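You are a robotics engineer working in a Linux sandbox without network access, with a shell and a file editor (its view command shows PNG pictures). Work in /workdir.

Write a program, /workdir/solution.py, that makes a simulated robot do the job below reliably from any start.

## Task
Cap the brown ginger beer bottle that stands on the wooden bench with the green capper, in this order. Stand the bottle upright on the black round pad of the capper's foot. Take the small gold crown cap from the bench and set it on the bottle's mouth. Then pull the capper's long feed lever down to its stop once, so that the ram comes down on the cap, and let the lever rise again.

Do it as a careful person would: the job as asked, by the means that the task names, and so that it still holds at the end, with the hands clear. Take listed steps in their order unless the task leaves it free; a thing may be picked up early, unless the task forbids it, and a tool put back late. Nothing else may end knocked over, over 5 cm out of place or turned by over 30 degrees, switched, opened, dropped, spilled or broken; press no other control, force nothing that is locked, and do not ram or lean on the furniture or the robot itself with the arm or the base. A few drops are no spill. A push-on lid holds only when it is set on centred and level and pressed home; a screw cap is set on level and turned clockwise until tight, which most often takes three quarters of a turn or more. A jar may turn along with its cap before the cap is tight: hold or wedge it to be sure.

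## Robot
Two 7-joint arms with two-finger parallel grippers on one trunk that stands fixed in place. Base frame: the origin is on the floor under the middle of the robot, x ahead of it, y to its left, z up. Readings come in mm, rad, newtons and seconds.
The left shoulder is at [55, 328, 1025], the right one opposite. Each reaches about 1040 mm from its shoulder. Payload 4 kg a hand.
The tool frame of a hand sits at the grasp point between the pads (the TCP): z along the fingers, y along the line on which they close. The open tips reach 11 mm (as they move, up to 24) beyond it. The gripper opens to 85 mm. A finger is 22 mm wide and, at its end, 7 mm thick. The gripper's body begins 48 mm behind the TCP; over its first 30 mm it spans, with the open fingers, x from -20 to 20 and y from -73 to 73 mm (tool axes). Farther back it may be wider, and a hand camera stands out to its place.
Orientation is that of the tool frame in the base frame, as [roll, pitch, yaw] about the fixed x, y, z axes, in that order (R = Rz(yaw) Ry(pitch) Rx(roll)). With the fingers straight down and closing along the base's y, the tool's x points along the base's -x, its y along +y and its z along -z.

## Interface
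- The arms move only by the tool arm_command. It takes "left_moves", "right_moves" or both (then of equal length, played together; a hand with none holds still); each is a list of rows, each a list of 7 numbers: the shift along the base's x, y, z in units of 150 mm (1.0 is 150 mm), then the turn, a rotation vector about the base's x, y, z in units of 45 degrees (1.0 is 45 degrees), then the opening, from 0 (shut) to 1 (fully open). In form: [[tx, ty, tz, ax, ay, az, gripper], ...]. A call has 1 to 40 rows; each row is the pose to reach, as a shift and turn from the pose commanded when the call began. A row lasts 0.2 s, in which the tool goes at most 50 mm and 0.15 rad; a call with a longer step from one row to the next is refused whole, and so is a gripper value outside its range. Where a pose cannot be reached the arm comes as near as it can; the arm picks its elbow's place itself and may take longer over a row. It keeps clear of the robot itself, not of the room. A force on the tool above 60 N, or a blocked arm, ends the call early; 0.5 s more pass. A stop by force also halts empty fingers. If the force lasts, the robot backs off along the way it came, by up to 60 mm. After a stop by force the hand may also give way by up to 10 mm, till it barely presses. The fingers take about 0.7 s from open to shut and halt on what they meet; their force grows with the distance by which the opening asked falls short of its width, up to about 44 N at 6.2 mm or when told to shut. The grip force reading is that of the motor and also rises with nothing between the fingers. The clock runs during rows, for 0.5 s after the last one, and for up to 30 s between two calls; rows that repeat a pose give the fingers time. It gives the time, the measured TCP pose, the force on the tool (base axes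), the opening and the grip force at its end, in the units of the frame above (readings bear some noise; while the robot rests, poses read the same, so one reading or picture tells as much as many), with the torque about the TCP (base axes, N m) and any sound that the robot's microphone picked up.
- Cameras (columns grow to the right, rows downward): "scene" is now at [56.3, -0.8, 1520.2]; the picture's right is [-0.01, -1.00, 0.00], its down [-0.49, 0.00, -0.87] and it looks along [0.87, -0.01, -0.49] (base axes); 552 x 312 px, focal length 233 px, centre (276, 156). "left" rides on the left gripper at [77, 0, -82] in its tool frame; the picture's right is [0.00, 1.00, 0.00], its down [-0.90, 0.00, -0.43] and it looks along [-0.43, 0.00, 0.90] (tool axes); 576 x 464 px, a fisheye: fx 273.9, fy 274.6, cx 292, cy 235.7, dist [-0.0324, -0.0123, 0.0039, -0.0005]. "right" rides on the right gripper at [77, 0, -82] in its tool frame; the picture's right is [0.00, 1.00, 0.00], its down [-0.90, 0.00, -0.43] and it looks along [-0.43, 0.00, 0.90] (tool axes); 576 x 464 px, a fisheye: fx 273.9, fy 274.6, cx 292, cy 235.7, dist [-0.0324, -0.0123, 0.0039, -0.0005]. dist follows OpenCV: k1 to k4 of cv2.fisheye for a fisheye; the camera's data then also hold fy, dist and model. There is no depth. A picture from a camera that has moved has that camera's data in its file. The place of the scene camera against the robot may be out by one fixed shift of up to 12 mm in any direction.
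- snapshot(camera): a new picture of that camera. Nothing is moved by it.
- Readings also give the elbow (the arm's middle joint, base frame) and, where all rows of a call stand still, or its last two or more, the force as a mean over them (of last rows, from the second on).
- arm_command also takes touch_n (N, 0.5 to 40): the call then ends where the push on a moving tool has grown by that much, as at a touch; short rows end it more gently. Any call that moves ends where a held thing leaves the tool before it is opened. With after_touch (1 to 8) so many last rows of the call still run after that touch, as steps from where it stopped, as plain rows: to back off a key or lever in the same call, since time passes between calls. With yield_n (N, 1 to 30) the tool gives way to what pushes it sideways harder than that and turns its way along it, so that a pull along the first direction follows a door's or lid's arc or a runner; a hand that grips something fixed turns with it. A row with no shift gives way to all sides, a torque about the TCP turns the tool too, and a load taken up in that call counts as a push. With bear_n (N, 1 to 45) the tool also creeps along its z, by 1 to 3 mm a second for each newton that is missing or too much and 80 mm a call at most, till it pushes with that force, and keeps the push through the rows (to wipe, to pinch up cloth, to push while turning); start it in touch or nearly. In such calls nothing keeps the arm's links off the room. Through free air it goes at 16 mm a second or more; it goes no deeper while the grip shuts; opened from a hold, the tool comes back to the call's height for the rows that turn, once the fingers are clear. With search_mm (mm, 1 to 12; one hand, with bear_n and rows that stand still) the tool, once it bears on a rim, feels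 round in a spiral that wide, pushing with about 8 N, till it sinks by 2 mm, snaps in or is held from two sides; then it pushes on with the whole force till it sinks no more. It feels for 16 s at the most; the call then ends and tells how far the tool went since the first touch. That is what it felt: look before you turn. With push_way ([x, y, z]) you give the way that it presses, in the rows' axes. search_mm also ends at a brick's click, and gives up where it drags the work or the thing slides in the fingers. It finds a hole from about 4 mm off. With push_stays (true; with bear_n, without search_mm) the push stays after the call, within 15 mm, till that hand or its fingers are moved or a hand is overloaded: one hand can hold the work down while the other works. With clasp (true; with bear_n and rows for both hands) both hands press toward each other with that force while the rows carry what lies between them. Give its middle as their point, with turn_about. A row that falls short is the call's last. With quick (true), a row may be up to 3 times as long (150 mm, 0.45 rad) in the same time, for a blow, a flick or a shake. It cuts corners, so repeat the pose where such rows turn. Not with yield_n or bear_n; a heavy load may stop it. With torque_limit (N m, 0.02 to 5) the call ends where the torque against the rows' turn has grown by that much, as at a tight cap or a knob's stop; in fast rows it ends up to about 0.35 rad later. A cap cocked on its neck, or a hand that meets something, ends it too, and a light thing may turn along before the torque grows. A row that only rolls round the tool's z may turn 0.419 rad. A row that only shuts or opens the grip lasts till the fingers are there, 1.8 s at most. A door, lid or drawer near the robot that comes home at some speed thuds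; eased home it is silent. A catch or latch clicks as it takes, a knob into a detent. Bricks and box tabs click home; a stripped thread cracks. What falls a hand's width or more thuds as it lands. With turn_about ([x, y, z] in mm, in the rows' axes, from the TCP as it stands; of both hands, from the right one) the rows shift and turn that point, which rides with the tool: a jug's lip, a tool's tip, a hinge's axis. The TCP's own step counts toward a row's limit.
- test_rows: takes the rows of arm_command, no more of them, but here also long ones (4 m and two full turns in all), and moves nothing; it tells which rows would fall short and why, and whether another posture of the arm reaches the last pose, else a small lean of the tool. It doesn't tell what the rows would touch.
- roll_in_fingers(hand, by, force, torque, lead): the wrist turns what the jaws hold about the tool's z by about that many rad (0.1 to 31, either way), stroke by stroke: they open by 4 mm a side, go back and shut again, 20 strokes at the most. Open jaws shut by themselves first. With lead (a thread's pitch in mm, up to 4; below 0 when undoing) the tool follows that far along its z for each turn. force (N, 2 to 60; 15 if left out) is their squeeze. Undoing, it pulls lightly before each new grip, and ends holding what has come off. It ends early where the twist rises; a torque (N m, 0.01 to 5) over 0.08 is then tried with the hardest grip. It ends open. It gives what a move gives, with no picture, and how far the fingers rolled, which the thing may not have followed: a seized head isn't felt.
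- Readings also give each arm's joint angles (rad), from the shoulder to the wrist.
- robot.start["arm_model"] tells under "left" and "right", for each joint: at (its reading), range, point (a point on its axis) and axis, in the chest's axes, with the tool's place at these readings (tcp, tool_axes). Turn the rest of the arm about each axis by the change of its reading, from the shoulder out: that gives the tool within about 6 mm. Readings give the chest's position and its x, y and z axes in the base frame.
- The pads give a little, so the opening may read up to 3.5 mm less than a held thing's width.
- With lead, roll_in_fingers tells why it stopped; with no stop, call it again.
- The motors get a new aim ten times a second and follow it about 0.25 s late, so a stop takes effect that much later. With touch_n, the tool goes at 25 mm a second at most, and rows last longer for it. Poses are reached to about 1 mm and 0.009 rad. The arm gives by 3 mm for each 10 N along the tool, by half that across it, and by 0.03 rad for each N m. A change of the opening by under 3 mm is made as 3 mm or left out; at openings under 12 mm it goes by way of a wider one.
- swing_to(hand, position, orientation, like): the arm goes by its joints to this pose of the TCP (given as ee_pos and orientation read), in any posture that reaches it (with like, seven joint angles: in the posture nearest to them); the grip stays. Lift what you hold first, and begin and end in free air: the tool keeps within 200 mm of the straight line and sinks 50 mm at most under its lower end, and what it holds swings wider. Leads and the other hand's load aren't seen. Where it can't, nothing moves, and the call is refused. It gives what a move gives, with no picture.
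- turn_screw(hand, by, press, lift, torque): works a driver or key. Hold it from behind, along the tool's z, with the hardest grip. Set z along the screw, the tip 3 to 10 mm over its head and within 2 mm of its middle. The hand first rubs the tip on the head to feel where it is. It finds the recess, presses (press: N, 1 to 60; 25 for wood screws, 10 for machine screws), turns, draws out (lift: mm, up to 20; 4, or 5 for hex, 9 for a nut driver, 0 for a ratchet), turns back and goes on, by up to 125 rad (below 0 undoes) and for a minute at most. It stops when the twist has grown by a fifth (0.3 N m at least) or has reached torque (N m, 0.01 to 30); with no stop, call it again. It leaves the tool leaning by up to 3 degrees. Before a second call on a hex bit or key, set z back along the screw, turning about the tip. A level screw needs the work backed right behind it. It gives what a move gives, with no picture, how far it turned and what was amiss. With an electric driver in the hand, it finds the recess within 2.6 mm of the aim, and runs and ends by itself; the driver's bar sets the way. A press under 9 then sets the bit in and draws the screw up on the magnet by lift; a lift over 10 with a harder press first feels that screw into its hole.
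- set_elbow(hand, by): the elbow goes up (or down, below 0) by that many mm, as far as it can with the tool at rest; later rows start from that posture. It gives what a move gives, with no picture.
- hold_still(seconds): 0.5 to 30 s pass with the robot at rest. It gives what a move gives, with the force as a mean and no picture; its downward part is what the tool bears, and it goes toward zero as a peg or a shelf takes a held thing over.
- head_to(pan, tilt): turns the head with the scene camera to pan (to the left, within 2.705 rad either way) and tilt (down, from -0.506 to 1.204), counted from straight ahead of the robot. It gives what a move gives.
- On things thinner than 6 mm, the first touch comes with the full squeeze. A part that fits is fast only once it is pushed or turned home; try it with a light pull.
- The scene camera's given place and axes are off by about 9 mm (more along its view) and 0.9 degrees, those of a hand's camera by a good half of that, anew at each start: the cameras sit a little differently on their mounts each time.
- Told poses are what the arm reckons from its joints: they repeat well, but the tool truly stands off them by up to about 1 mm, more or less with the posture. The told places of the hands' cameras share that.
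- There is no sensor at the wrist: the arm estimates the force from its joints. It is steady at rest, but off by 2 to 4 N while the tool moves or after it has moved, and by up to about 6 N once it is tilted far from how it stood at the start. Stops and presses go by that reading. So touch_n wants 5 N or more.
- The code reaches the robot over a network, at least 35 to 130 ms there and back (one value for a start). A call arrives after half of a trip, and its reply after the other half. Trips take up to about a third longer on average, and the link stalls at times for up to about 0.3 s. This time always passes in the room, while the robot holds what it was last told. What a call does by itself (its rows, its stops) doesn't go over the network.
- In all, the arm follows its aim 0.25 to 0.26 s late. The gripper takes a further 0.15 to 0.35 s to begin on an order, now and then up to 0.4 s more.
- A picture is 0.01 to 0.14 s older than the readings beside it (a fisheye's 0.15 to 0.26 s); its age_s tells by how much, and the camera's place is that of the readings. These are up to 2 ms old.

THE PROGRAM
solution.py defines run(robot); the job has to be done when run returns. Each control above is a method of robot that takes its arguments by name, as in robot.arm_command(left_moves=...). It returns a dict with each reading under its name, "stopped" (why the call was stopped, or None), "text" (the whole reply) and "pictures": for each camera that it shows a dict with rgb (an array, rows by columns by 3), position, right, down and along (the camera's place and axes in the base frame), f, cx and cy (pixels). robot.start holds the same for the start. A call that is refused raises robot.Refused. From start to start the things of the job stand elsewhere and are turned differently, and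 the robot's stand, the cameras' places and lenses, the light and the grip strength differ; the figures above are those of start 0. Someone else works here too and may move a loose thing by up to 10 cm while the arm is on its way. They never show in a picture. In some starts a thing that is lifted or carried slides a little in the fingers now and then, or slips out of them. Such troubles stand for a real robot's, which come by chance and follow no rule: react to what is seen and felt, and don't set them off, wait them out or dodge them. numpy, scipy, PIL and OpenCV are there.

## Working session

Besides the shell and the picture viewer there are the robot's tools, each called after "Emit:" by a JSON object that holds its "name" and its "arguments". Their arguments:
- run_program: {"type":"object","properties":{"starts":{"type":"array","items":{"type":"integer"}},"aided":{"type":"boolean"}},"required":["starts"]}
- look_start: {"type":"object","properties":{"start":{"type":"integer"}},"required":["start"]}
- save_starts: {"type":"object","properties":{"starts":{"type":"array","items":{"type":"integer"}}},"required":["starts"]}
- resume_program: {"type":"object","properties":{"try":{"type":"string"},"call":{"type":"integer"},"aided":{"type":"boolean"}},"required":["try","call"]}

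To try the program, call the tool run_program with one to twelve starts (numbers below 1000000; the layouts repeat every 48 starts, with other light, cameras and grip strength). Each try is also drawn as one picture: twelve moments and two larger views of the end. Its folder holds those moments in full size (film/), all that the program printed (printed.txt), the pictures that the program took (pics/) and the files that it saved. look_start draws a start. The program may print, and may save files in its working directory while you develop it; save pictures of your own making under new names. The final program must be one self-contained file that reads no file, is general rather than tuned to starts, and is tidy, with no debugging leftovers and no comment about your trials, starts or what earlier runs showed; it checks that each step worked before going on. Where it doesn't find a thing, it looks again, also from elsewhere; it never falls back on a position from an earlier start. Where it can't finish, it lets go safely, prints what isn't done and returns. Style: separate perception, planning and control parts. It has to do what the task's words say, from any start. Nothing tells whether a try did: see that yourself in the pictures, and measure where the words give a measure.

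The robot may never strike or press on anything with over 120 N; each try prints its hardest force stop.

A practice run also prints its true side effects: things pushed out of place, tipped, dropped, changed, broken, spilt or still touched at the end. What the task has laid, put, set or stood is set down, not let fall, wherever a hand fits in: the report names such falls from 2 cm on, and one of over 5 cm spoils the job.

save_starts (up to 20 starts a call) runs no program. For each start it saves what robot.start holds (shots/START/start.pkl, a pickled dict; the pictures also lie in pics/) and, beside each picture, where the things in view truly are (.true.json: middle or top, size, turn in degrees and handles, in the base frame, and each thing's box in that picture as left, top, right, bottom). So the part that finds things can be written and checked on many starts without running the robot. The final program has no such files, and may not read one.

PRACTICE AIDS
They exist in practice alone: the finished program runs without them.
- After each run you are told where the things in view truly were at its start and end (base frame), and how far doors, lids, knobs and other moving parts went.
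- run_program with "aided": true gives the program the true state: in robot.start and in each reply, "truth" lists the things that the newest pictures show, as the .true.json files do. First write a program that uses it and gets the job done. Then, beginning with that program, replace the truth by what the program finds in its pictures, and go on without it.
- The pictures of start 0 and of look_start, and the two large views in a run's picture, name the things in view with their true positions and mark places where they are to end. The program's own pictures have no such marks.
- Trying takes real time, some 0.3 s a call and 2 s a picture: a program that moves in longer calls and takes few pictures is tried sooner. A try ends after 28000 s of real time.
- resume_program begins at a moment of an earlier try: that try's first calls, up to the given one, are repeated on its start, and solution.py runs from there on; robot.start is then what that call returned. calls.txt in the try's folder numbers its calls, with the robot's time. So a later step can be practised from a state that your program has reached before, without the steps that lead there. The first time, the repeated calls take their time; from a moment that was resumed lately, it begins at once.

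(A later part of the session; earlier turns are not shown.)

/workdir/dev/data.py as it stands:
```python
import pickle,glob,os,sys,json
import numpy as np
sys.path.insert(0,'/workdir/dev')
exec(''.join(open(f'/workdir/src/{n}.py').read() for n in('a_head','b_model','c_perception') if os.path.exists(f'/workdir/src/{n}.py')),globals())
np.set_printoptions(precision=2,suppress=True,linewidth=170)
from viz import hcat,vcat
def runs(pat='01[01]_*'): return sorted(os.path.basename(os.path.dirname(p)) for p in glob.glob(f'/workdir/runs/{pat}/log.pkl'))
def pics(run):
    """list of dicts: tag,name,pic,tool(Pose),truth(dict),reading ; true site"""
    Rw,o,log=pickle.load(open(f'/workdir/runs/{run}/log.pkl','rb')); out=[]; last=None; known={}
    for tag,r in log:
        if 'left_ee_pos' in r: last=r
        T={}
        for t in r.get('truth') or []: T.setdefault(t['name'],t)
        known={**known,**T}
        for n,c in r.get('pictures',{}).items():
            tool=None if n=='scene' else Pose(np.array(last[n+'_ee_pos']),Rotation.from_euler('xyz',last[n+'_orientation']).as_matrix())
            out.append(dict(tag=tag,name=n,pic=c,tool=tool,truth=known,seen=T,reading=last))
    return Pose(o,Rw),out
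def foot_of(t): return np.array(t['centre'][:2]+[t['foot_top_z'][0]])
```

Emit:
{"name": "run_program", "arguments": {"starts": [3,4,7,9,10,13], "aided": true}}

```text
start 3: the program ran to its end; ended at 606 s after 343 calls; force stops 0; side effects: crown cap tipped; crown cap was dropped, not set down; picture: runs/017_start3/film.png
truly, at the start (base frame, mm): ginger beer bottle middle [476.0, 251.0, 1011.0], turned -95.0 degrees; bottle capper foot top [686.0, 290.0, 923.0], turned -45.0 degrees; crown cap middle [707.0, 21.0, 908.0], turned -24.0 degrees; left ginger beer bottle's neck top [476.0, 251.0, 1111.0], turned -95.0 degrees; bottle capper lever middle [712.0, 270.0, 1378.0], turned to -0.0 degrees (shut 0.0, open 85.0); jam jar middle [434.0, -309.0, 1209.0], turned -159.0 degrees; jam jar middle [362.0, -385.0, 1209.0], turned -143.0 degrees; jam jar middle [505.0, -239.0, 1209.0], turned -179.0 degrees; jam jar middle [504.0, -389.0, 1209.0], turned -118.0 degrees; jam jar middle [431.0, -458.0, 1209.0], turned -113.0 degrees; jam jar middle [286.0, -457.0, 1209.0], turned -179.0 degrees; jam jar middle [574.0, -316.0, 1209.0], turned -85.0 degrees; fruit press plate middle [368.0, 552.0, 1250.0], slid to 0.0 (shut 0.0, open 172.0); fruit press crank middle [334.0, 517.0, 1312.0], turned to 0.0 degrees (shut 0.0, open 360.0); jam jar middle [359.0, -531.0, 1209.0], turned -131.0 degrees; capper ram middle [686.0, 290.0, 1232.0], slid to -0.0 (shut 0.0, open 50.0)
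truly, at the end (base frame, mm): 
truly, parts that move: bottle capper lever turns from 0 (shut) to 85 (open) degrees: -0 at the start, -0 to -0 on the way, -0 at the end; fruit press plate slides from 0 (shut) to 172 (open) mm: 0 at the start, 0 to 0 on the way, 0 at the end; fruit press crank turns from 0 (shut) to 360 (open) degrees: 0 at the start, 0 to 0 on the way, 0 at the end; capper ram slides from 0 (shut) to 50 (open) mm: -0 at the start, -0 to -0 on the way, 0 at the end; can crusher ram slides from 0 (shut) to 115 (open) mm: -0 at the start, -0 to -0 on the way, -0 at the end; can crusher lever turns from 0 (shut) to 85 (open) degrees: -0 at the start, -0 to -0 on the way, -0 at the end
Sr47 Br46 [16]w59.1 DROP bottle [-157.   98.  936.] SLID bottle [-29.   -3.5  15.4] tilt 0 
[25] Could not stand the bottle on the pad yet: the bottle has slipped in the fingers 
 Br32 [36]w59.1 [54]stood [-0.8  1.2] [-0.7  0.7] Cr27 Cr27 [64]w31.8 DROP cap [ -57.    0. 1112.] 
[76] Could not set the cap on the bottle yet: the cap has left the fingers 
 
[79] Could not set the cap on the bottle yet: no hand can get at the cap 
 
[80] Could not set the cap on the bottle yet: no hand can get at the cap 
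 
[81] Could not set the cap on the bottle yet: no hand can get at the cap 
 Cr23 Cr27 [88]w31.8 
[106] Could not set the cap on the bottle yet: it did not sink onto the mouth 
 Cr27 [117]w31.8 
[134] Could not set the cap on the bottle yet: it did not sink onto the mouth 
 Cr27 [145]w31.8 
[162] Could not set the cap on the bottle yet: it did not sink onto the mouth 
 Cr27 [173]w31.8 
[190] Could not set the cap on the bottle yet: it did not sink onto the mouth 
 Cr25 [201]w31.8 
[219] Could not set the cap on the bottle yet: it did not sink onto the mouth 
 Cr19 [232]w31.8 
[250] Could not set the cap on the bottle yet: it did not sink onto the mouth 
 Cr16 [261]w31.8 
[278] Could not set the cap on the bottle yet: it did not sink onto the mouth 
 Dr16 Cr13 [291]w31.8 
[309] Could not set the cap on the bottle yet: it did not sink onto the mouth 
 Cr11 [320]w31.8 
[337] Could not set the cap on the bottle yet: it did not sink onto the mouth 
 
[343] Not done: set the cap on the bottle; pull the lever; let the lever rise. 
 t=605.8

start 4: the program ran to its end; ended at 701 s after 422 calls; force stops 0; side effects: crown cap tipped; crown cap on the floor; crown cap was dropped, not set down; picture: runs/017_start4/film.png
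truly, at the start (base frame, mm): ginger beer bottle middle [348.0, 270.0, 1011.0], turned 65.0 degrees; bottle capper foot top [651.0, 255.0, 923.0], turned -45.0 degrees; crown cap middle [426.0, 140.0, 908.0], turned 14.0 degrees; left ginger beer bottle's neck top [348.0, 270.0, 1111.0], turned 65.0 degrees; bottle capper lever middle [676.0, 234.0, 1378.0], turned to -0.0 degrees (shut 0.0, open 85.0); jam jar middle [399.0, -344.0, 1209.0], turned -159.0 degrees; jam jar middle [470.0, -274.0, 1209.0], turned -179.0 degrees; jam jar middle [327.0, -421.0, 1209.0], turned -143.0 degrees; jam jar middle [469.0, -424.0, 1209.0], turned -118.0 degrees; jam jar middle [538.0, -351.0, 1209.0], turned -85.0 degrees; fruit press plate middle [332.0, 516.0, 1250.0], slid to 0.0 (shut 0.0, open 172.0); jam jar middle [396.0, -494.0, 1209.0], turned -113.0 degrees; capper ram middle [651.0, 255.0, 1232.0], slid to -0.0 (shut 0.0, open 50.0); strawberry middle [619.0, 506.0, 925.0], turned -133.0 degrees; strawberry middle [616.0, 537.0, 923.0], turned 137.0 degrees; berry bowl middle [636.0, 523.0, 926.0], turned -135.0 degrees
truly, at the end (base frame, mm): ginger beer bottle middle [639.0, 242.0, 1029.0], turned 25.0 degrees; bottle capper foot top [651.0, 255.0, 923.0], turned -45.0 degrees; left ginger beer bottle's neck top [639.0, 242.0, 1129.0], turned 25.0 degrees; bottle capper lever middle [676.0, 234.0, 1378.0], turned to -0.0 degrees (shut 0.0, open 85.0); capper ram middle [651.0, 255.0, 1232.0], slid to 0.0 (shut 0.0, open 50.0); fruit press crank middle [298.0, 482.0, 1312.0], turned to 0.0 degrees (shut 0.0, open 360.0); pickle jar middle [753.0, 425.0, 1549.0], turned -84.0 degrees; pickle jar middle [823.0, 353.0, 1549.0], turned -5.0 degrees; fruit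 press plate middle [332.0, 516.0, 1250.0], slid to 0.0 (shut 0.0, open 172.0)
truly, parts that move: bottle capper lever turns from 0 (shut) to 85 (open) degrees: -0 at the start, -0 to -0 on the way, -0 at the end; fruit press plate slides from 0 (shut) to 172 (open) mm: 0 at the start, 0 to 0 on the way, 0 at the end; capper ram slides from 0 (shut) to 50 (open) mm: -0 at the start, -0 to -0 on the way, 0 at the end; can crusher ram slides from 0 (shut) to 115 (open) mm: -0 at the start, -0 to -0 on the way, -0 at the end; fruit press crank turns from 0 (shut) to 360 (open) degrees: 0 at the start, 0 to 0 on the way, 0 at the end; can crusher lever turns from 0 (shut) to 85 (open) degrees: -0 at the start, -0 to -0 on the way, -0 at the end
Sr67 Br31 [15]w59.2 DROP bottle [-224.  130.  937.] SLID bottle [-31.   -1.4  13.7] tilt 0 
[24] Could not stand the bottle on the pad yet: the bottle has slipped in the fingers 
 Br46 [33]w59.6 SLID bottle [-31.    0.5  15.4] tilt 0 
[38] Could not stand the bottle on the pad yet: the bottle has slipped in the fingers 
 Br46 [47]w59.2 [66]stood [ 0.7 -0.1] [-0.7  0.7] Cr27 Cr27 [79]w33.5 DROP cap [ -89.   -0. 1031.] 
[89] Could not set the cap on the bottle yet: the cap has left the fingers 
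 Cr27 Cr27 [98]w33.5 Vr73 
[124] Could not set the cap on the bottle yet: it does not sit on the mouth 
 Cr27a Dr25 Cr27 [145]w33.5 STOP[155] stopped in row 3 (right hand): the held thing left the tool; the commanded pose is now the measured one 
[155] Could not set the cap on the bottle yet: stopped in row 3 (right hand): the held thing left the tool; the commanded pose is now the measured one 
 Vr89 Cr27 [171]w32.5 SLID cap [1.3 0.2 5. ] tilt 179 
[188] Could not set the cap on the bottle yet: it did not sink onto the mouth 
 Cr27 Cr27 [201]w33.5 MOVED[221] bottle [  -1.    1. 1029.] -> [ -11.    0. 1029.] tilt 0 hand 158 Vr73 
[227] Could not set the cap on the bottle yet: it does not sit on the mouth 
 Cr27 Cr27 Cr27 [240]w34.0 MOVED[260] bottle [ -11.    0. 1029.] -> [ -18.   -1. 1029.] tilt 0 hand 156 Vr75 
[266] Could not set the cap on the bottle yet: it does not sit on the mouth 
 Vr89 Vr46 Vr48 Vr55 Vr76 Vr38 Vr83 
[293] Could not set the cap on the bottle yet: the cap is not to be seen 
 Vr89 Vr46 Vr70 Vr54 Vr76 Vr38 Vr83 
[318] Could not set the cap on the bottle yet: the cap is not to be seen 
 Vr89 Vr46 Vr70 Vr59 Vr75 Vr38 Vr83 
[344] Could not set the cap on the bottle yet: the cap is not to be seen 
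 Vr43 Vr46 Vr61 Vr80 Vr47 Vr34 Vr83 
[373] Could not set the cap on the bottle yet: the cap is not to be seen 
 Vr89 Vr46 Vr48 Vr51 Vr76 Vr37 Vr83 
[397] Could not set the cap on the bottle yet: the cap is not to be seen 
 Vr89 Vr46 Vr70 Vr59 Vr75 Vr37 Vr83 
[422] Could not set the cap on the bottle yet: the cap is not to be seen 
 
[422] Not done: set the cap on the bottle; pull the lever; let the lever rise. 
 t=700.9

start 7: the program ran to its end; ended at 235 s after 125 calls; force stops 0; side effects: none; picture: runs/017_start7/film.png
truly, at the start (base frame, mm): ginger beer bottle middle [489.0, 211.0, 1011.0], turned -146.0 degrees; bottle capper foot top [686.0, 290.0, 923.0], turned -45.0 degrees; crown cap middle [767.0, 74.0, 908.0], turned -102.0 degrees; left ginger beer bottle's neck top [489.0, 211.0, 1111.0], turned -146.0 degrees; bottle capper lever middle [712.0, 270.0, 1378.0], turned to -0.0 degrees (shut 0.0, open 85.0); jam jar middle [434.0, -309.0, 1209.0], turned -159.0 degrees; jam jar middle [362.0, -385.0, 1209.0], turned -143.0 degrees; jam jar middle [505.0, -239.0, 1209.0], turned -179.0 degrees; jam jar middle [504.0, -389.0, 1209.0], turned -118.0 degrees; jam jar middle [431.0, -458.0, 1209.0], turned -113.0 degrees; jam jar middle [286.0, -457.0, 1209.0], turned -179.0 degrees; jam jar middle [574.0, -316.0, 1209.0], turned -85.0 degrees; fruit press plate middle [368.0, 552.0, 1250.0], slid to 0.0 (shut 0.0, open 172.0); fruit press crank middle [334.0, 517.0, 1312.0], turned to 0.0 degrees (shut 0.0, open 360.0); jam jar middle [359.0, -531.0, 1209.0], turned -131.0 degrees; storage jar middle [419.0, -355.0, 1550.0], turned -133.0 degrees
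truly, at the end (base frame, mm): ginger beer bottle middle [685.0, 287.0, 1029.0], turned -146.0 degrees; bottle capper foot top [686.0, 290.0, 923.0], turned -45.0 degrees; left ginger beer bottle's neck top [685.0, 287.0, 1129.0], turned -146.0 degrees; bottle capper lever middle [712.0, 270.0, 1378.0], turned to -0.0 degrees (shut 0.0, open 85.0); capper ram middle [686.0, 290.0, 1232.0], slid to 0.0 (shut 0.0, open 50.0); food tin middle [504.0, -240.0, 895.0], turned -142.0 degrees; food tin middle [431.0, -312.0, 895.0], turned -180.0 degrees; jam jar middle [505.0, -239.0, 1209.0], turned -179.0 degrees; food tin middle [578.0, -315.0, 895.0], turned -168.0 degrees; jam jar middle [434.0, -309.0, 1209.0], turned -159.0 degrees; food tin middle [364.0, -383.0, 895.0], turned 180.0 degrees; food tin middle [503.0, -385.0, 895.0], turned -108.0 degrees; jam jar middle [574.0, -316.0, 1209.0], turned -85.0 degrees; fruit press crank middle [334.0, 517.0, 1312.0], turned to 0.0 degrees (shut 0.0, open 360.0); fruit press plate middle [368.0, 552.0, 1250.0], slid to 0.0 (shut 0.0, open 172.0); jam jar middle [504.0, -389.0, 1209.0], turned -118.0 degrees
truly, parts that move: bottle capper lever turns from 0 (shut) to 85 (open) degrees: -0 at the start, -0 to 54.9 on the way, -0 at the end; fruit press plate slides from 0 (shut) to 172 (open) mm: 0 at the start, 0 to 0 on the way, 0 at the end; fruit press crank turns from 0 (shut) to 360 (open) degrees: 0 at the start, 0 to 0 on the way, 0 at the end; rye jar clip turns from 0 (shut) to 80 (open) degrees: -0 at the start, -0 to -0 on the way, -0 at the end; capper ram slides from 0 (shut) to 50 (open) mm: -0 at the start, -0 to 32.3 on the way, 0 at the end; can crusher ram slides from 0 (shut) to 115 (open) mm: -0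 at the start, -0 to -0 on the way, -0 at the end; can crusher lever turns from 0 (shut) to 85 (open) degrees: -0 at the start, -0 to -0 on the way, -0 at the end
Sr41 Br46 [16]w58.8 DROP bottle [-79.   3. 936.] SLID bottle [-13.4   0.9   8.2] tilt 0 
[25] Could not stand the bottle on the pad yet: the bottle has slipped in the fingers 
 Br46 [35]w59.2 [53]stood [ 0.1 -0.4] [-2.8 -1.4] Cr27 Cr27 [62]w33.7 DROP cap [ -97. -193.  948.] 
[71] Could not set the cap on the bottle yet: the cap has left the fingers 
 Cr27 Cr27 [81]w33.7 [101]capped (array([  1.,   2., 104.]), 0) Ll50a [121]pulled [-90. -20. 180.] a54.7 7@51.9 13@52.7 10@54.5 15@54.6 24@54.7 29@54.8 37@54.9 
[125] Done: the bottle stands capped on the pad. 
 t=234.4

start 9: the program ran to its end; ended at 799 s after 436 calls; force stops 0; side effects: crown cap tipped; picture: runs/017_start9/film.png
truly, at the start (base frame, mm): ginger beer bottle middle [443.0, 289.0, 1011.0], turned 130.0 degrees; bottle capper foot top [651.0, 255.0, 923.0], turned -45.0 degrees; crown cap middle [793.0, 127.0, 908.0], turned -26.0 degrees; left ginger beer bottle's neck top [443.0, 289.0, 1111.0], turned 130.0 degrees; bottle capper lever middle [676.0, 234.0, 1378.0], turned to -0.0 degrees (shut 0.0, open 85.0); jam jar middle [399.0, -344.0, 1209.0], turned -159.0 degrees; jam jar middle [470.0, -274.0, 1209.0], turned -179.0 degrees; jam jar middle [327.0, -421.0, 1209.0], turned -143.0 degrees; jam jar middle [469.0, -424.0, 1209.0], turned -118.0 degrees; jam jar middle [538.0, -351.0, 1209.0], turned -85.0 degrees; fruit press plate middle [332.0, 516.0, 1250.0], slid to 0.0 (shut 0.0, open 172.0); fruit press crank middle [298.0, 482.0, 1312.0], turned to 0.0 degrees (shut 0.0, open 360.0); jam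 jar middle [396.0, -494.0, 1209.0], turned -113.0 degrees; capper ram middle [651.0, 255.0, 1232.0], slid to -0.0 (shut 0.0, open 50.0); strawberry middle [619.0, 506.0, 925.0], turned -133.0 degrees; strawberry middle [616.0, 537.0, 923.0], turned 137.0 degrees
truly, at the end (base frame, mm): 
truly, parts that move: bottle capper lever turns from 0 (shut) to 85 (open) degrees: -0 at the start, -0 to -0 on the way, -0 at the end; fruit press plate slides from 0 (shut) to 172 (open) mm: 0 at the start, 0 to 0 on the way, 0 at the end; fruit press crank turns from 0 (shut) to 360 (open) degrees: 0 at the start, 0 to 0 on the way, 0 at the end; capper ram slides from 0 (shut) to 50 (open) mm: -0 at the start, -0 to -0 on the way, 0 at the end; can crusher ram slides from 0 (shut) to 115 (open) mm: -0 at the start, -0 to -0 on the way, -0 at the end; can crusher lever turns from 0 (shut) to 85 (open) degrees: -0 at the start, -0 to -0 on the way, -0 at the end
Sr62 Br38 Br37 [22]w59.7 DROP bottle [-75.   0. 936.] SLID bottle [-20.   -0.6   3.5] tilt 0 
[31] Could not stand the bottle on the pad yet: the bottle has slipped in the fingers 
 Br47 [41]w59.7 [59]stood [0.7 0.2] [-1.4  0. ] Cr27 [66]w33.5 DROP cap [-85. -51. 954.] 
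[76] Could not set the cap on the bottle yet: the cap has left the fingers 
 Cr27 [86]w33.5 
[104] Could not set the cap on the bottle yet: it did not sink onto the mouth 
 Cr27 [115]w32.1 
[133] Could not set the cap on the bottle yet: it did not sink onto the mouth 
 Cr27 [143]w32.1 
[160] Could not set the cap on the bottle yet: it did not sink onto the mouth 
 Cr27 [172]w34.0 
[189] Could not set the cap on the bottle yet: it did not sink onto the mouth 
 Cr27 [200]w32.1 
[217] Could not set the cap on the bottle yet: it did not sink onto the mouth 
 Cr27 Cr27 [229]w32.1 
[246] Could not set the cap on the bottle yet: it did not sink onto the mouth 
 Cr27 Cr27 [258]w32.1 
[275] Could not set the cap on the bottle yet: it did not sink onto the mouth 
 Cr27 Cr27 [288]w32.1 
[306] Could not set the cap on the bottle yet: it did not sink onto the mouth 
 Cr27 Cr27 [321]w32.1 
[339] Could not set the cap on the bottle yet: it did not sink onto the mouth 
 Cr27 Cr27 [354]w32.1 
[371] Could not set the cap on the bottle yet: it did not sink onto the mouth 
 Cr27 Cr27 [384]w32.1 
[401] Could not set the cap on the bottle yet: it did not sink onto the mouth 
 Cr27 Cr27 [414]w32.1 
[431] Could not set the cap on the bottle yet: it did not sink onto the mouth 
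 
[436] Not done: set the cap on the bottle; pull the lever; let the lever rise. 
 t=798.6

start 10: the program ran to its end; ended at 700 s after 349 calls; force stops 0; side effects: crown cap tipped; crown cap was dropped, not set down; picture: runs/017_start10/film.png
truly, at the start (base frame, mm): ginger beer bottle middle [460.0, -44.0, 1011.0], turned 54.0 degrees; bottle capper foot top [690.0, -330.0, 923.0], turned -90.0 degrees; crown cap middle [461.0, -243.0, 908.0], turned 0.0 degrees; left ginger beer bottle's neck top [460.0, -44.0, 1111.0], turned 54.0 degrees; bottle capper lever middle [694.0, -363.0, 1378.0], turned to -0.0 degrees (shut 0.0, open 85.0); gingham jar cover middle [548.0, 367.0, 906.0], its own corners [[631.0, 445.0, 906.0], [474.0, 450.0, 906.0], [466.0, 293.0, 906.0], [624.0, 288.0, 906.0]], 100% lying open; capper ram middle [690.0, -330.0, 1232.0], slid to -0.0 (shut 0.0, open 50.0); food tin middle [186.0, -576.0, 895.0], turned 173.0 degrees; fruit press crank middle [602.0, 80.0, 1312.0], turned to 0.0 degrees (shut 0.0, open 360.0); gingham jar cover middle [548.0, 607.0, 905.0], its own corners [[624.0, 692.0, 906.0], [467.0, 683.0, 906.0], [473.0, 526.0, 906.0], [631.0, 535.0, 906.0]], 100% lying open; fruit press plate middle [650.0, 80.0, 1250.0], slid to 0.0 (shut 0.0, open 172.0); ice cream maker switch middle [687.0, 502.0, 940.0], turned to -9.0 degrees (shut -9.0, open 9.0); can crusher ram middle [650.0, -670.0, 1166.0], slid to -0.0 (shut 0.0, open 115.0); food tin middle [84.0, -575.0, 895.0], turned 135.0 degrees; ice cream maker lid middle [797.0, 470.0, 1073.0], turned to -0.0 degrees (shut 0.0, open 100.0)
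truly, at the end (base frame, mm): ginger beer bottle middle [686.0, -329.0, 1029.0], turned 88.0 degrees; bottle capper foot top [690.0, -330.0, 923.0], turned -90.0 degrees; crown cap middle [779.0, -258.0, 908.0], turned -90.0 degrees; left ginger beer bottle's neck top [686.0, -329.0, 1129.0], turned 88.0 degrees; bottle capper lever middle [694.0, -363.0, 1378.0], turned to -0.0 degrees (shut 0.0, open 85.0); strawberry middle [868.0, -158.0, 924.0], turned -90.0 degrees; strawberry middle [845.0, -130.0, 925.0], turned -178.0 degrees; berry bowl middle [870.0, -130.0, 926.0], turned -180.0 degrees; strawberry middle [866.0, -106.0, 923.0], turned 92.0 degrees; strawberry middle [894.0, -131.0, 926.0], turned 0.0 degrees; capper ram middle [690.0, -330.0, 1232.0], slid to 0.0 (shut 0.0, open 50.0); can crusher lever middle [654.0, -703.0, 1346.0], turned to -0.0 degrees (shut 0.0, open 85.0); can crusher ram middle [650.0, -670.0, 1166.0], slid to -0.0 (shut 0.0, open 115.0); empty drink can middle [910.0, -545.0, 962.0], turned -90.0 degrees; pickle jar middle [879.0, -486.0, 1549.0], turned -66.0 degrees; fruit press plate middle [650.0, 80.0, 1250.0], slid to 0.0 (shut 0.0, open 172.0)
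truly, parts that move: bottle capper lever turns from 0 (shut) to 85 (open) degrees: -0 at the start, -0 to -0 on the way, -0 at the end; capper ram slides from 0 (shut) to 50 (open) mm: -0 at the start, -0 to -0 on the way, 0 at the end; fruit press crank turns from 0 (shut) to 360 (open) degrees: 0 at the start, 0 to 0 on the way, 0 at the end; fruit press plate slides from 0 (shut) to 172 (open) mm: 0 at the start, 0 to 0 on the way, 0 at the end; ice cream maker switch turns from -9 (shut) to 9 (open) degrees: -9 at the start, -9 to -9 on the way, -9 at the end; can crusher ram slides from 0 (shut) to 115 (open) mm: -0 at the start, -0 to -0 on the way, -0 at the end; ice cream maker lid turns from 0 (shut) to 100 (open) degrees: -0 at the start, -0 to -0 on the way, -0 at the end; can crusher lever turns from 0 (shut) to 85 (open) degrees: -0 at the start, -0 to -0 on the way, -0 at the end
Sl35 Bl27 [19]w59.2 DROP bottle [-132.  145.  936.] SLID bottle [-31.6  -1.3  15.5] tilt 0 
[28] Could not stand the bottle on the pad yet: the bottle has slipped in the fingers 
 Bl33 [38]w58.8 [56]stood [ 0.7 -0.5] [-2.  1.] Cl23 Cl23 [66]w33.6 DROP cap [ -57.   40. 1075.] 
[76] Could not set the cap on the bottle yet: the cap has left the fingers 
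 Cl23a Cl22 [92]w32.4 
[109] Could not set the cap on the bottle yet: it did not sink onto the mouth 
 MOVED[116] bottle [  -2.    1. 1029.] -> [   8.   -5. 1029.] tilt 0 hand 131 Cl23 [120]w32.0 
[133] Could not set the cap on the bottle yet: the bottle is no longer on the pad 
 Bl34 [148]w59.6 [166]stood [-1.  -0.5] [ 7. -6.] Cl23 [172]w33.6 
[189] Could not set the cap on the bottle yet: it did not sink onto the mouth 
 Cl23 [200]w32.0 
[217] Could not set the cap on the bottle yet: it did not sink onto the mouth 
 Cl23 [229]w33.6 MOVED[249] bottle [   1.   -2. 1029.] -> [  -3.    1. 1029.] tilt 0 hand 155 Vl38 
[255] Could not set the cap on the bottle yet: it does not sit on the mouth 
 Cl7 Dl14 Cl23 Dl21 Cl23 MOVED[287] cap [119.  58. 908.] -> [ 87.  73. 908.] tilt 180 hand 227 Cl8 [293]w33.6 
[310] Could not set the cap on the bottle yet: it did not sink onto the mouth 
 Sr39 Cl9a 
[334] Could not set the cap on the bottle yet: no hand can get at the cap 
 Cl21 
[337] Could not set the cap on the bottle yet: no hand can get at the cap 
 Cl14 
[340] Could not set the cap on the bottle yet: no hand can get at the cap 
 Cl17 
[343] Could not set the cap on the bottle yet: no hand can get at the cap 
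 Cl17 
[346] Could not set the cap on the bottle yet: no hand can get at the cap 
 Cl21 
[349] Could not set the cap on the bottle yet: no hand can get at the cap 
 
[349] Not done: set the cap on the bottle; pull the lever; let the lever rise. 
 t=699.6

start 13: the program ran to its end; ended at 776 s after 370 calls; force stops 0; side effects: ginger bottle tipped; picture: runs/017_start13/film.png
truly, at the start (base frame, mm): ginger beer bottle middle [378.0, 277.0, 1011.0], turned 112.0 degrees; bottle capper foot top [651.0, 255.0, 923.0], turned -45.0 degrees; crown cap middle [681.0, -37.0, 908.0], turned 107.0 degrees; left ginger beer bottle's neck top [378.0, 277.0, 1111.0], turned 112.0 degrees; bottle capper lever middle [676.0, 234.0, 1378.0], turned to -0.0 degrees (shut 0.0, open 85.0); jam jar middle [399.0, -344.0, 1209.0], turned -159.0 degrees; jam jar middle [470.0, -274.0, 1209.0], turned -179.0 degrees; jam jar middle [327.0, -421.0, 1209.0], turned -143.0 degrees; capper ram middle [651.0, 255.0, 1232.0], slid to -0.0 (shut 0.0, open 50.0); jam jar middle [469.0, -424.0, 1209.0], turned -118.0 degrees; jam jar middle [538.0, -351.0, 1209.0], turned -85.0 degrees; jam jar middle [396.0, -494.0, 1209.0], turned -113.0 degrees; fruit press plate middle [332.0, 516.0, 1250.0], slid to 0.0 (shut 0.0, open 172.0); storage jar middle [471.0, -297.0, 1550.0], turned -139.0 degrees; strawberry middle [619.0, 506.0, 925.0], turned -133.0 degrees; strawberry middle [655.0, 502.0, 924.0], turned -45.0 degrees
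truly, at the end (base frame, mm): ginger beer bottle middle [384.0, 145.0, 935.0], turned 108.0 degrees; bottle capper foot top [651.0, 255.0, 923.0], turned -45.0 degrees; crown cap middle [681.0, -37.0, 908.0], turned 107.0 degrees; left ginger beer bottle's neck top [289.0, 114.0, 935.0], turned 108.0 degrees; bottle capper lever middle [676.0, 234.0, 1378.0], turned to -0.0 degrees (shut 0.0, open 85.0); capper ram middle [651.0, 255.0, 1232.0], slid to -0.0 (shut 0.0, open 50.0); fruit press crank middle [298.0, 482.0, 1312.0], turned to 0.0 degrees (shut 0.0, open 360.0); fruit press plate middle [332.0, 516.0, 1250.0], slid to 0.0 (shut 0.0, open 172.0); strawberry middle [619.0, 506.0, 925.0], turned -133.0 degrees; strawberry middle [655.0, 502.0, 924.0], turned -45.0 degrees; strawberry middle [616.0, 537.0, 923.0], turned 137.0 degrees; berry bowl middle [636.0, 523.0, 926.0], turned -135.0 degrees; strawberry middle [654.0, 540.0, 926.0], turned 45.0 degrees
truly, parts that move: bottle capper lever turns from 0 (shut) to 85 (open) degrees: -0 at the start, -0 to -0 on the way, -0 at the end; capper ram slides from 0 (shut) to 50 (open) mm: -0 at the start, -0 to -0 on the way, -0 at the end; fruit press plate slides from 0 (shut) to 172 (open) mm: 0 at the start, 0 to 0 on the way, 0 at the end; fruit press crank turns from 0 (shut) to 360 (open) degrees: 0 at the start, 0 to 0 on the way, 0 at the end; can crusher ram slides from 0 (shut) to 115 (open) mm: -0 at the start, -0 to -0 on the way, -0 at the end; can crusher lever turns from 0 (shut) to 85 (open) degrees: -0 at the start, -0 to -0 on the way, -0 at the end
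Sr61 Br34 [15]w59.5 DROP bottle [-109.   71.  936.] SLID bottle [-15.6  -2.6   9.8] tilt 8 
[24] Could not stand the bottle on the pad yet: the bottle has slipped in the fingers 
 Vr86 Vr54 Vr53 Vr9 Vr9 Vr9 Vr58 
[54] Could not stand the bottle on the pad yet: the bottle is not to be seen 
 Vr84 Vr54 Vr53 Vr9 Vr9 Vr9 Vr32 
[84] Could not stand the bottle on the pad yet: the bottle is not to be seen 
 Vr86 Vr54 Vr77 Vr9 Vr9 Vr9 Vr46 
[107] Could not stand the bottle on the pad yet: the bottle is not to be seen 
 Vr67 Vr54 Vr40 Vr9 Vr9 Vr9 Vr49 
[132] Could not stand the bottle on the pad yet: the bottle is not to be seen 
 Vr67 Vr54 Vr42 Vr9 Vr9 Vr9 Vr72 
[163] Could not stand the bottle on the pad yet: the bottle is not to be seen 
 Vr50 Vr42 Vr63 Vr9 Vr9 Vr9 Vr73 
[188] Could not stand the bottle on the pad yet: the bottle is not to be seen 
 Vr50 Vr42 Vr64 Vr9 Vr9 Vr9 Vr74 
[215] Could not stand the bottle on the pad yet: the bottle is not to be seen 
 Vr38 Vr42 Vr66 Vr9 Vr9 Vr9 Vr74 
[241] Could not stand the bottle on the pad yet: the bottle is not to be seen 
 Vr41 Vr42 Vr63 Vr9 Vr9 Vr9 Vr73 
[267] Could not stand the bottle on the pad yet: the bottle is not to be seen 
 Vr49 Vr42 Vr63 Vr9 Vr9 Vr9 Vr74 
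[292] Could not stand the bottle on the pad yet: the bottle is not to be seen 
 Vr45 Vr42 Vr65 Vr9 Vr9 Vr9 Vr74 
[317] Could not stand the bottle on the pad yet: the bottle is not to be seen 
 Vr39 Vr42 Vr65 Vr9 Vr9 Vr9 Vr74 
[342] Could not stand the bottle on the pad yet: the bottle is not to be seen 
 Vr41 Vr42 Vr64 Vr9 Vr9 Vr9 Vr74 
[370] Could not stand the bottle on the pad yet: the bottle is not to be seen 
 
[370] Not done: stand the bottle on the pad; set the cap on the bottle; pull the lever; let the lever rise. 
 t=776.1
```

```bash
cd /workdir/dev; python lg.py 017_start13 19 34 | cut -c1-150; echo; python lg.py 017_start4 30 40 | cut -c1-150; python lg.py 017_start4 144 172 | grep -v follow | cut -c1-150; echo; python lg.py 017_start3 74 88 | grep -v follow| cut -c1-150
```

```text
19 arm_command:stand_bottle<stand_botr t37.1 p[-180.8  208.2 1020.7] F[ 2.  1. -1.] w59.5 n5
20 snapshot:watch<stand_bottle        tle[-178.  209. 1040.]t0 in[18.  0. -6.] cap[-185. -228.  908.]t0
21 arm_command:carry_bottle<stand_botr t38.2 p[-180.5  208.4 1020.2] F[ 2.  1. -1.] w59.5 n2
22 snapshot:watch<carry_bottle        tle[-178.  209. 1040.]t0 in[19.  0. -7.] cap[-185. -228.  908.]t0
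23 arm_command:carry_bottle<stand_botr t46.0 p[-113.3   72.8 1023.5] F[2. 2. 3.] w67.2 n40 STOP  the force on the tool changed b
24 snapshot:watch<carry_bottle        tle[-110.   76. 1025.]t8 in[ 3. -2.  3.] cap[-185. -228.  908.]t0
25 arm_command:open_hand<let_go      r t47.2 p[-113.2   73.  1023.7] F[3. 2. 4.] w85.1 n1
26 arm_command:let_go                r t51.2 p[-192.1   58.4 1123.5] F[3. 1. 4.] w85.1 n17
27 snapshot:seek<come_to              tle[-267.  111.  935.]t90 cap[-185. -228.  908.]t0
28 snapshot:seek<come_to              tle[-267.  111.  935.]t90 cap[-185. -228.  908.]t0
29 snapshot:seek<come_to              tle[-267.  111.  935.]t90 cap[-185. -228.  908.]t0
30 arm_command:follow<arrive         r t55.8 p[-216.2   98.6 1251. ] F[2. 1. 4.] w85.1 n12
31 arm_command:follow<arrive         r t60.4 p[-341.5  138.7 1519.3] F[2. 1. 3.] w85.1 n20
32 arm_command:follow<arrive         r t63.4 p[-249.9   58.7 1317.6] F[2. 1. 4.] w85.1 n12
33 arm_command:follow<arrive         r t65.3 p[-292.    -0.8 1250.4] F[1. 1. 4.] w85.1 n7
34 snapshot:seek<come_to              tle[-267.  111.  935.]t90 cap[-185. -228.  908.]t0

30 arm_command:follow<arrive         r t58.7 p[-326.8   74.3 1191. ] F[-4. -2.  2.] w85.2 n18
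31 snapshot:come_to<fetch             tle[-226.  132. 1011.]t0 cap[-240.   78.  908.]t0
32 arm_command:come_to<fetch         r t62.4 p[-285.6   97.5  999.1] F[-4. -0.  3.] w85.2 n15
33 snapshot:come_to<fetch             tle[-226.  132. 1011.]t0 cap[-240.   78.  908.]t0
34 arm_command:take<take             r t66.1 p[-229.   130.8  991. ] F[-4. -1.  2.] w85.2 n15
35 arm_command:take<take             r t67.9 p[-229.   130.6  990.9] F[-5. -0.  3.] w59.6 n1
36 snapshot:watch<stand_bottle        tle[-227.  132. 1011.]t0 in[19. -0. -7.] cap[-240.   78.  908.]t0
37 arm_command:stand_bottle<stand_botr t70.2 p[-229.8  130.4 1025.5] F[-2.  5.  7.] w59.2 n5
38 snapshot:watch<stand_bottle        tle[-228.  132. 1011.]t0 in[-12.   0.   9.] cap[-240.   78.  908.]t0
39 arm_command:put_back<let_go       r t71.4 p[-229.8  130.2 1025.5] F[-3.  3. -2.] w59.2 n3
40 arm_command:put_back<let_go       r t72.8 p[-229.4  130.  1025.7] F[-3.  2. -0.] w59.2 n25 STOP  the force on the tool changed b
144 arm_command:come_to<fetch         r t263.1 p[-119.5  140.3  937.8] F[-4.  1.  1.] w44.4 n7
145 snapshot:come_to<fetch            
146 arm_command:take<take             r t264.4 p[-120.9  139.6  935.9] F[-4.  1.  1.] w44.4 n3
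147 arm_command:take<take             r t266.8 p[-120.9  139.6  925.5] F[-4.  0.  4.] w44.4 n9 STOP  the force on the tool changed b
148 arm_command:take<take             r t268.2 p[-120.7  139.8  925.6] F[-6. -1.  8.] w44.4 n4
149 arm_command:take<take             r t269.1 p[-120.7  139.8  925.5] F[-6. -1.  8.] w44.4 n2
150 arm_command:take<take             r t270.2 p[-120.7  139.8  925.6] F[-6. -1.  7.] w44.4 n3
151 arm_command:take<take             r t271.9 p[-119.6  139.1  926.3] F[-4.  0.  7.] w33.5 n1
152 arm_command:set_cap<set_cap       r t273.6 p[-120.2  139.9  958.2] F[-4.  1.  2.] w33.5 n6
153 snapshot:watch<set_cap             tle[  -2.    1. 1029.]t0 cap[-109.  140.  941.]t180 in[-9. -0. 18.]
154 arm_command:set_cap<set_cap       r t274.9 p[-120.9  141.3  967.6] F[-5.  1.  1.] w33.5 n3
155 arm_command:set_cap<set_cap       r t275.9 p[-124.4  102.3  970.8] F[-3.  0.  3.] w0.8 n11 STOP  the held thing left the tool; t
156 arm_command:open_hand<let_go      r t277.2 p[-124.4  102.2  970.9] F[-3.  1.  3.] w44.4 n1
157 arm_command:let_go                r t278.8 p[-149.4  102.7  980.7] F[-3.  1.  4.] w44.4 n5
158 snapshot:set_cap<set_cap          
159 snapshot:seek<come_to             
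160 snapshot:seek<come_to             
161 snapshot:seek<come_to             
162 arm_command:arrive<arrive         r t280.9 p[-149.3  102.7  980.9] F[-3.  1.  4.] w85.2 n1
165 snapshot:seek<come_to             
166 arm_command:arrive<arrive         r t288.5 p[-399.6   -0.4 1173.8] F[-2.  1.  2.] w44.0 n1
169 snapshot:come_to<fetch            
170 arm_command:come_to<fetch         r t295.2 p[-116.9  129.   939.1] F[-2.  1.  1.] w44.0 n7
171 snapshot:come_to<fetch            
172 arm_command:take<take             r t296.4 p[-118.7  128.6  935.8] F[-3. -0.  1.] w44.0 n3

74 arm_command:seat_cap<set_cap      r t126.0 p[ -92.1    0.6 1090.9] F[-0.  1.  3.] w31.8 n10
75 snapshot:watch<seat_cap            tle[  -1.    1. 1029.]t0 cap[ -71.    1. 1079.]t16 in[-7. -0. 23.]
76 arm_command:seat_cap<set_cap      r t130.3 p[ -69.2   -0.  1153.5] F[-3. -1.  3.] w0.0 n15
77 arm_command:open_hand<let_go      r t131.7 p[ -69.2    0.1 1153.6] F[-3. -0.  3.] w44.4 n1
78 arm_command:let_go                r t133.2 p[ -94.2    0.3 1163.4] F[-2.  0.  4.] w44.4 n5
79 snapshot:set_cap<set_cap           tle[  -1.    1. 1029.]t0 cap[-54. -39. 924.]t180
80 snapshot:set_cap<set_cap           tle[  -1.    1. 1029.]t0 cap[-54. -39. 924.]t180
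81 snapshot:set_cap<set_cap           tle[  -1.    1. 1029.]t0 cap[-54. -39. 924.]t180
82 snapshot:set_cap<set_cap           tle[  -1.    1. 1029.]t0 cap[-54. -39. 924.]t180
84 snapshot:come_to<fetch             tle[  -1.    1. 1029.]t0 cap[-54. -39. 924.]t180
86 snapshot:come_to<fetch             tle[  -1.    1. 1029.]t0 cap[-54. -39. 924.]t180
87 arm_command:come_to<fetch         r t146.6 p[-66.1 -39.4 954.9] F[-1. -1.  3.] w44.4 n7
88 snapshot:come_to<fetch             tle[  -1.    1. 1029.]t0 cap[-54. -39. 924.]t180 in[-21.  -1.  25.]
```

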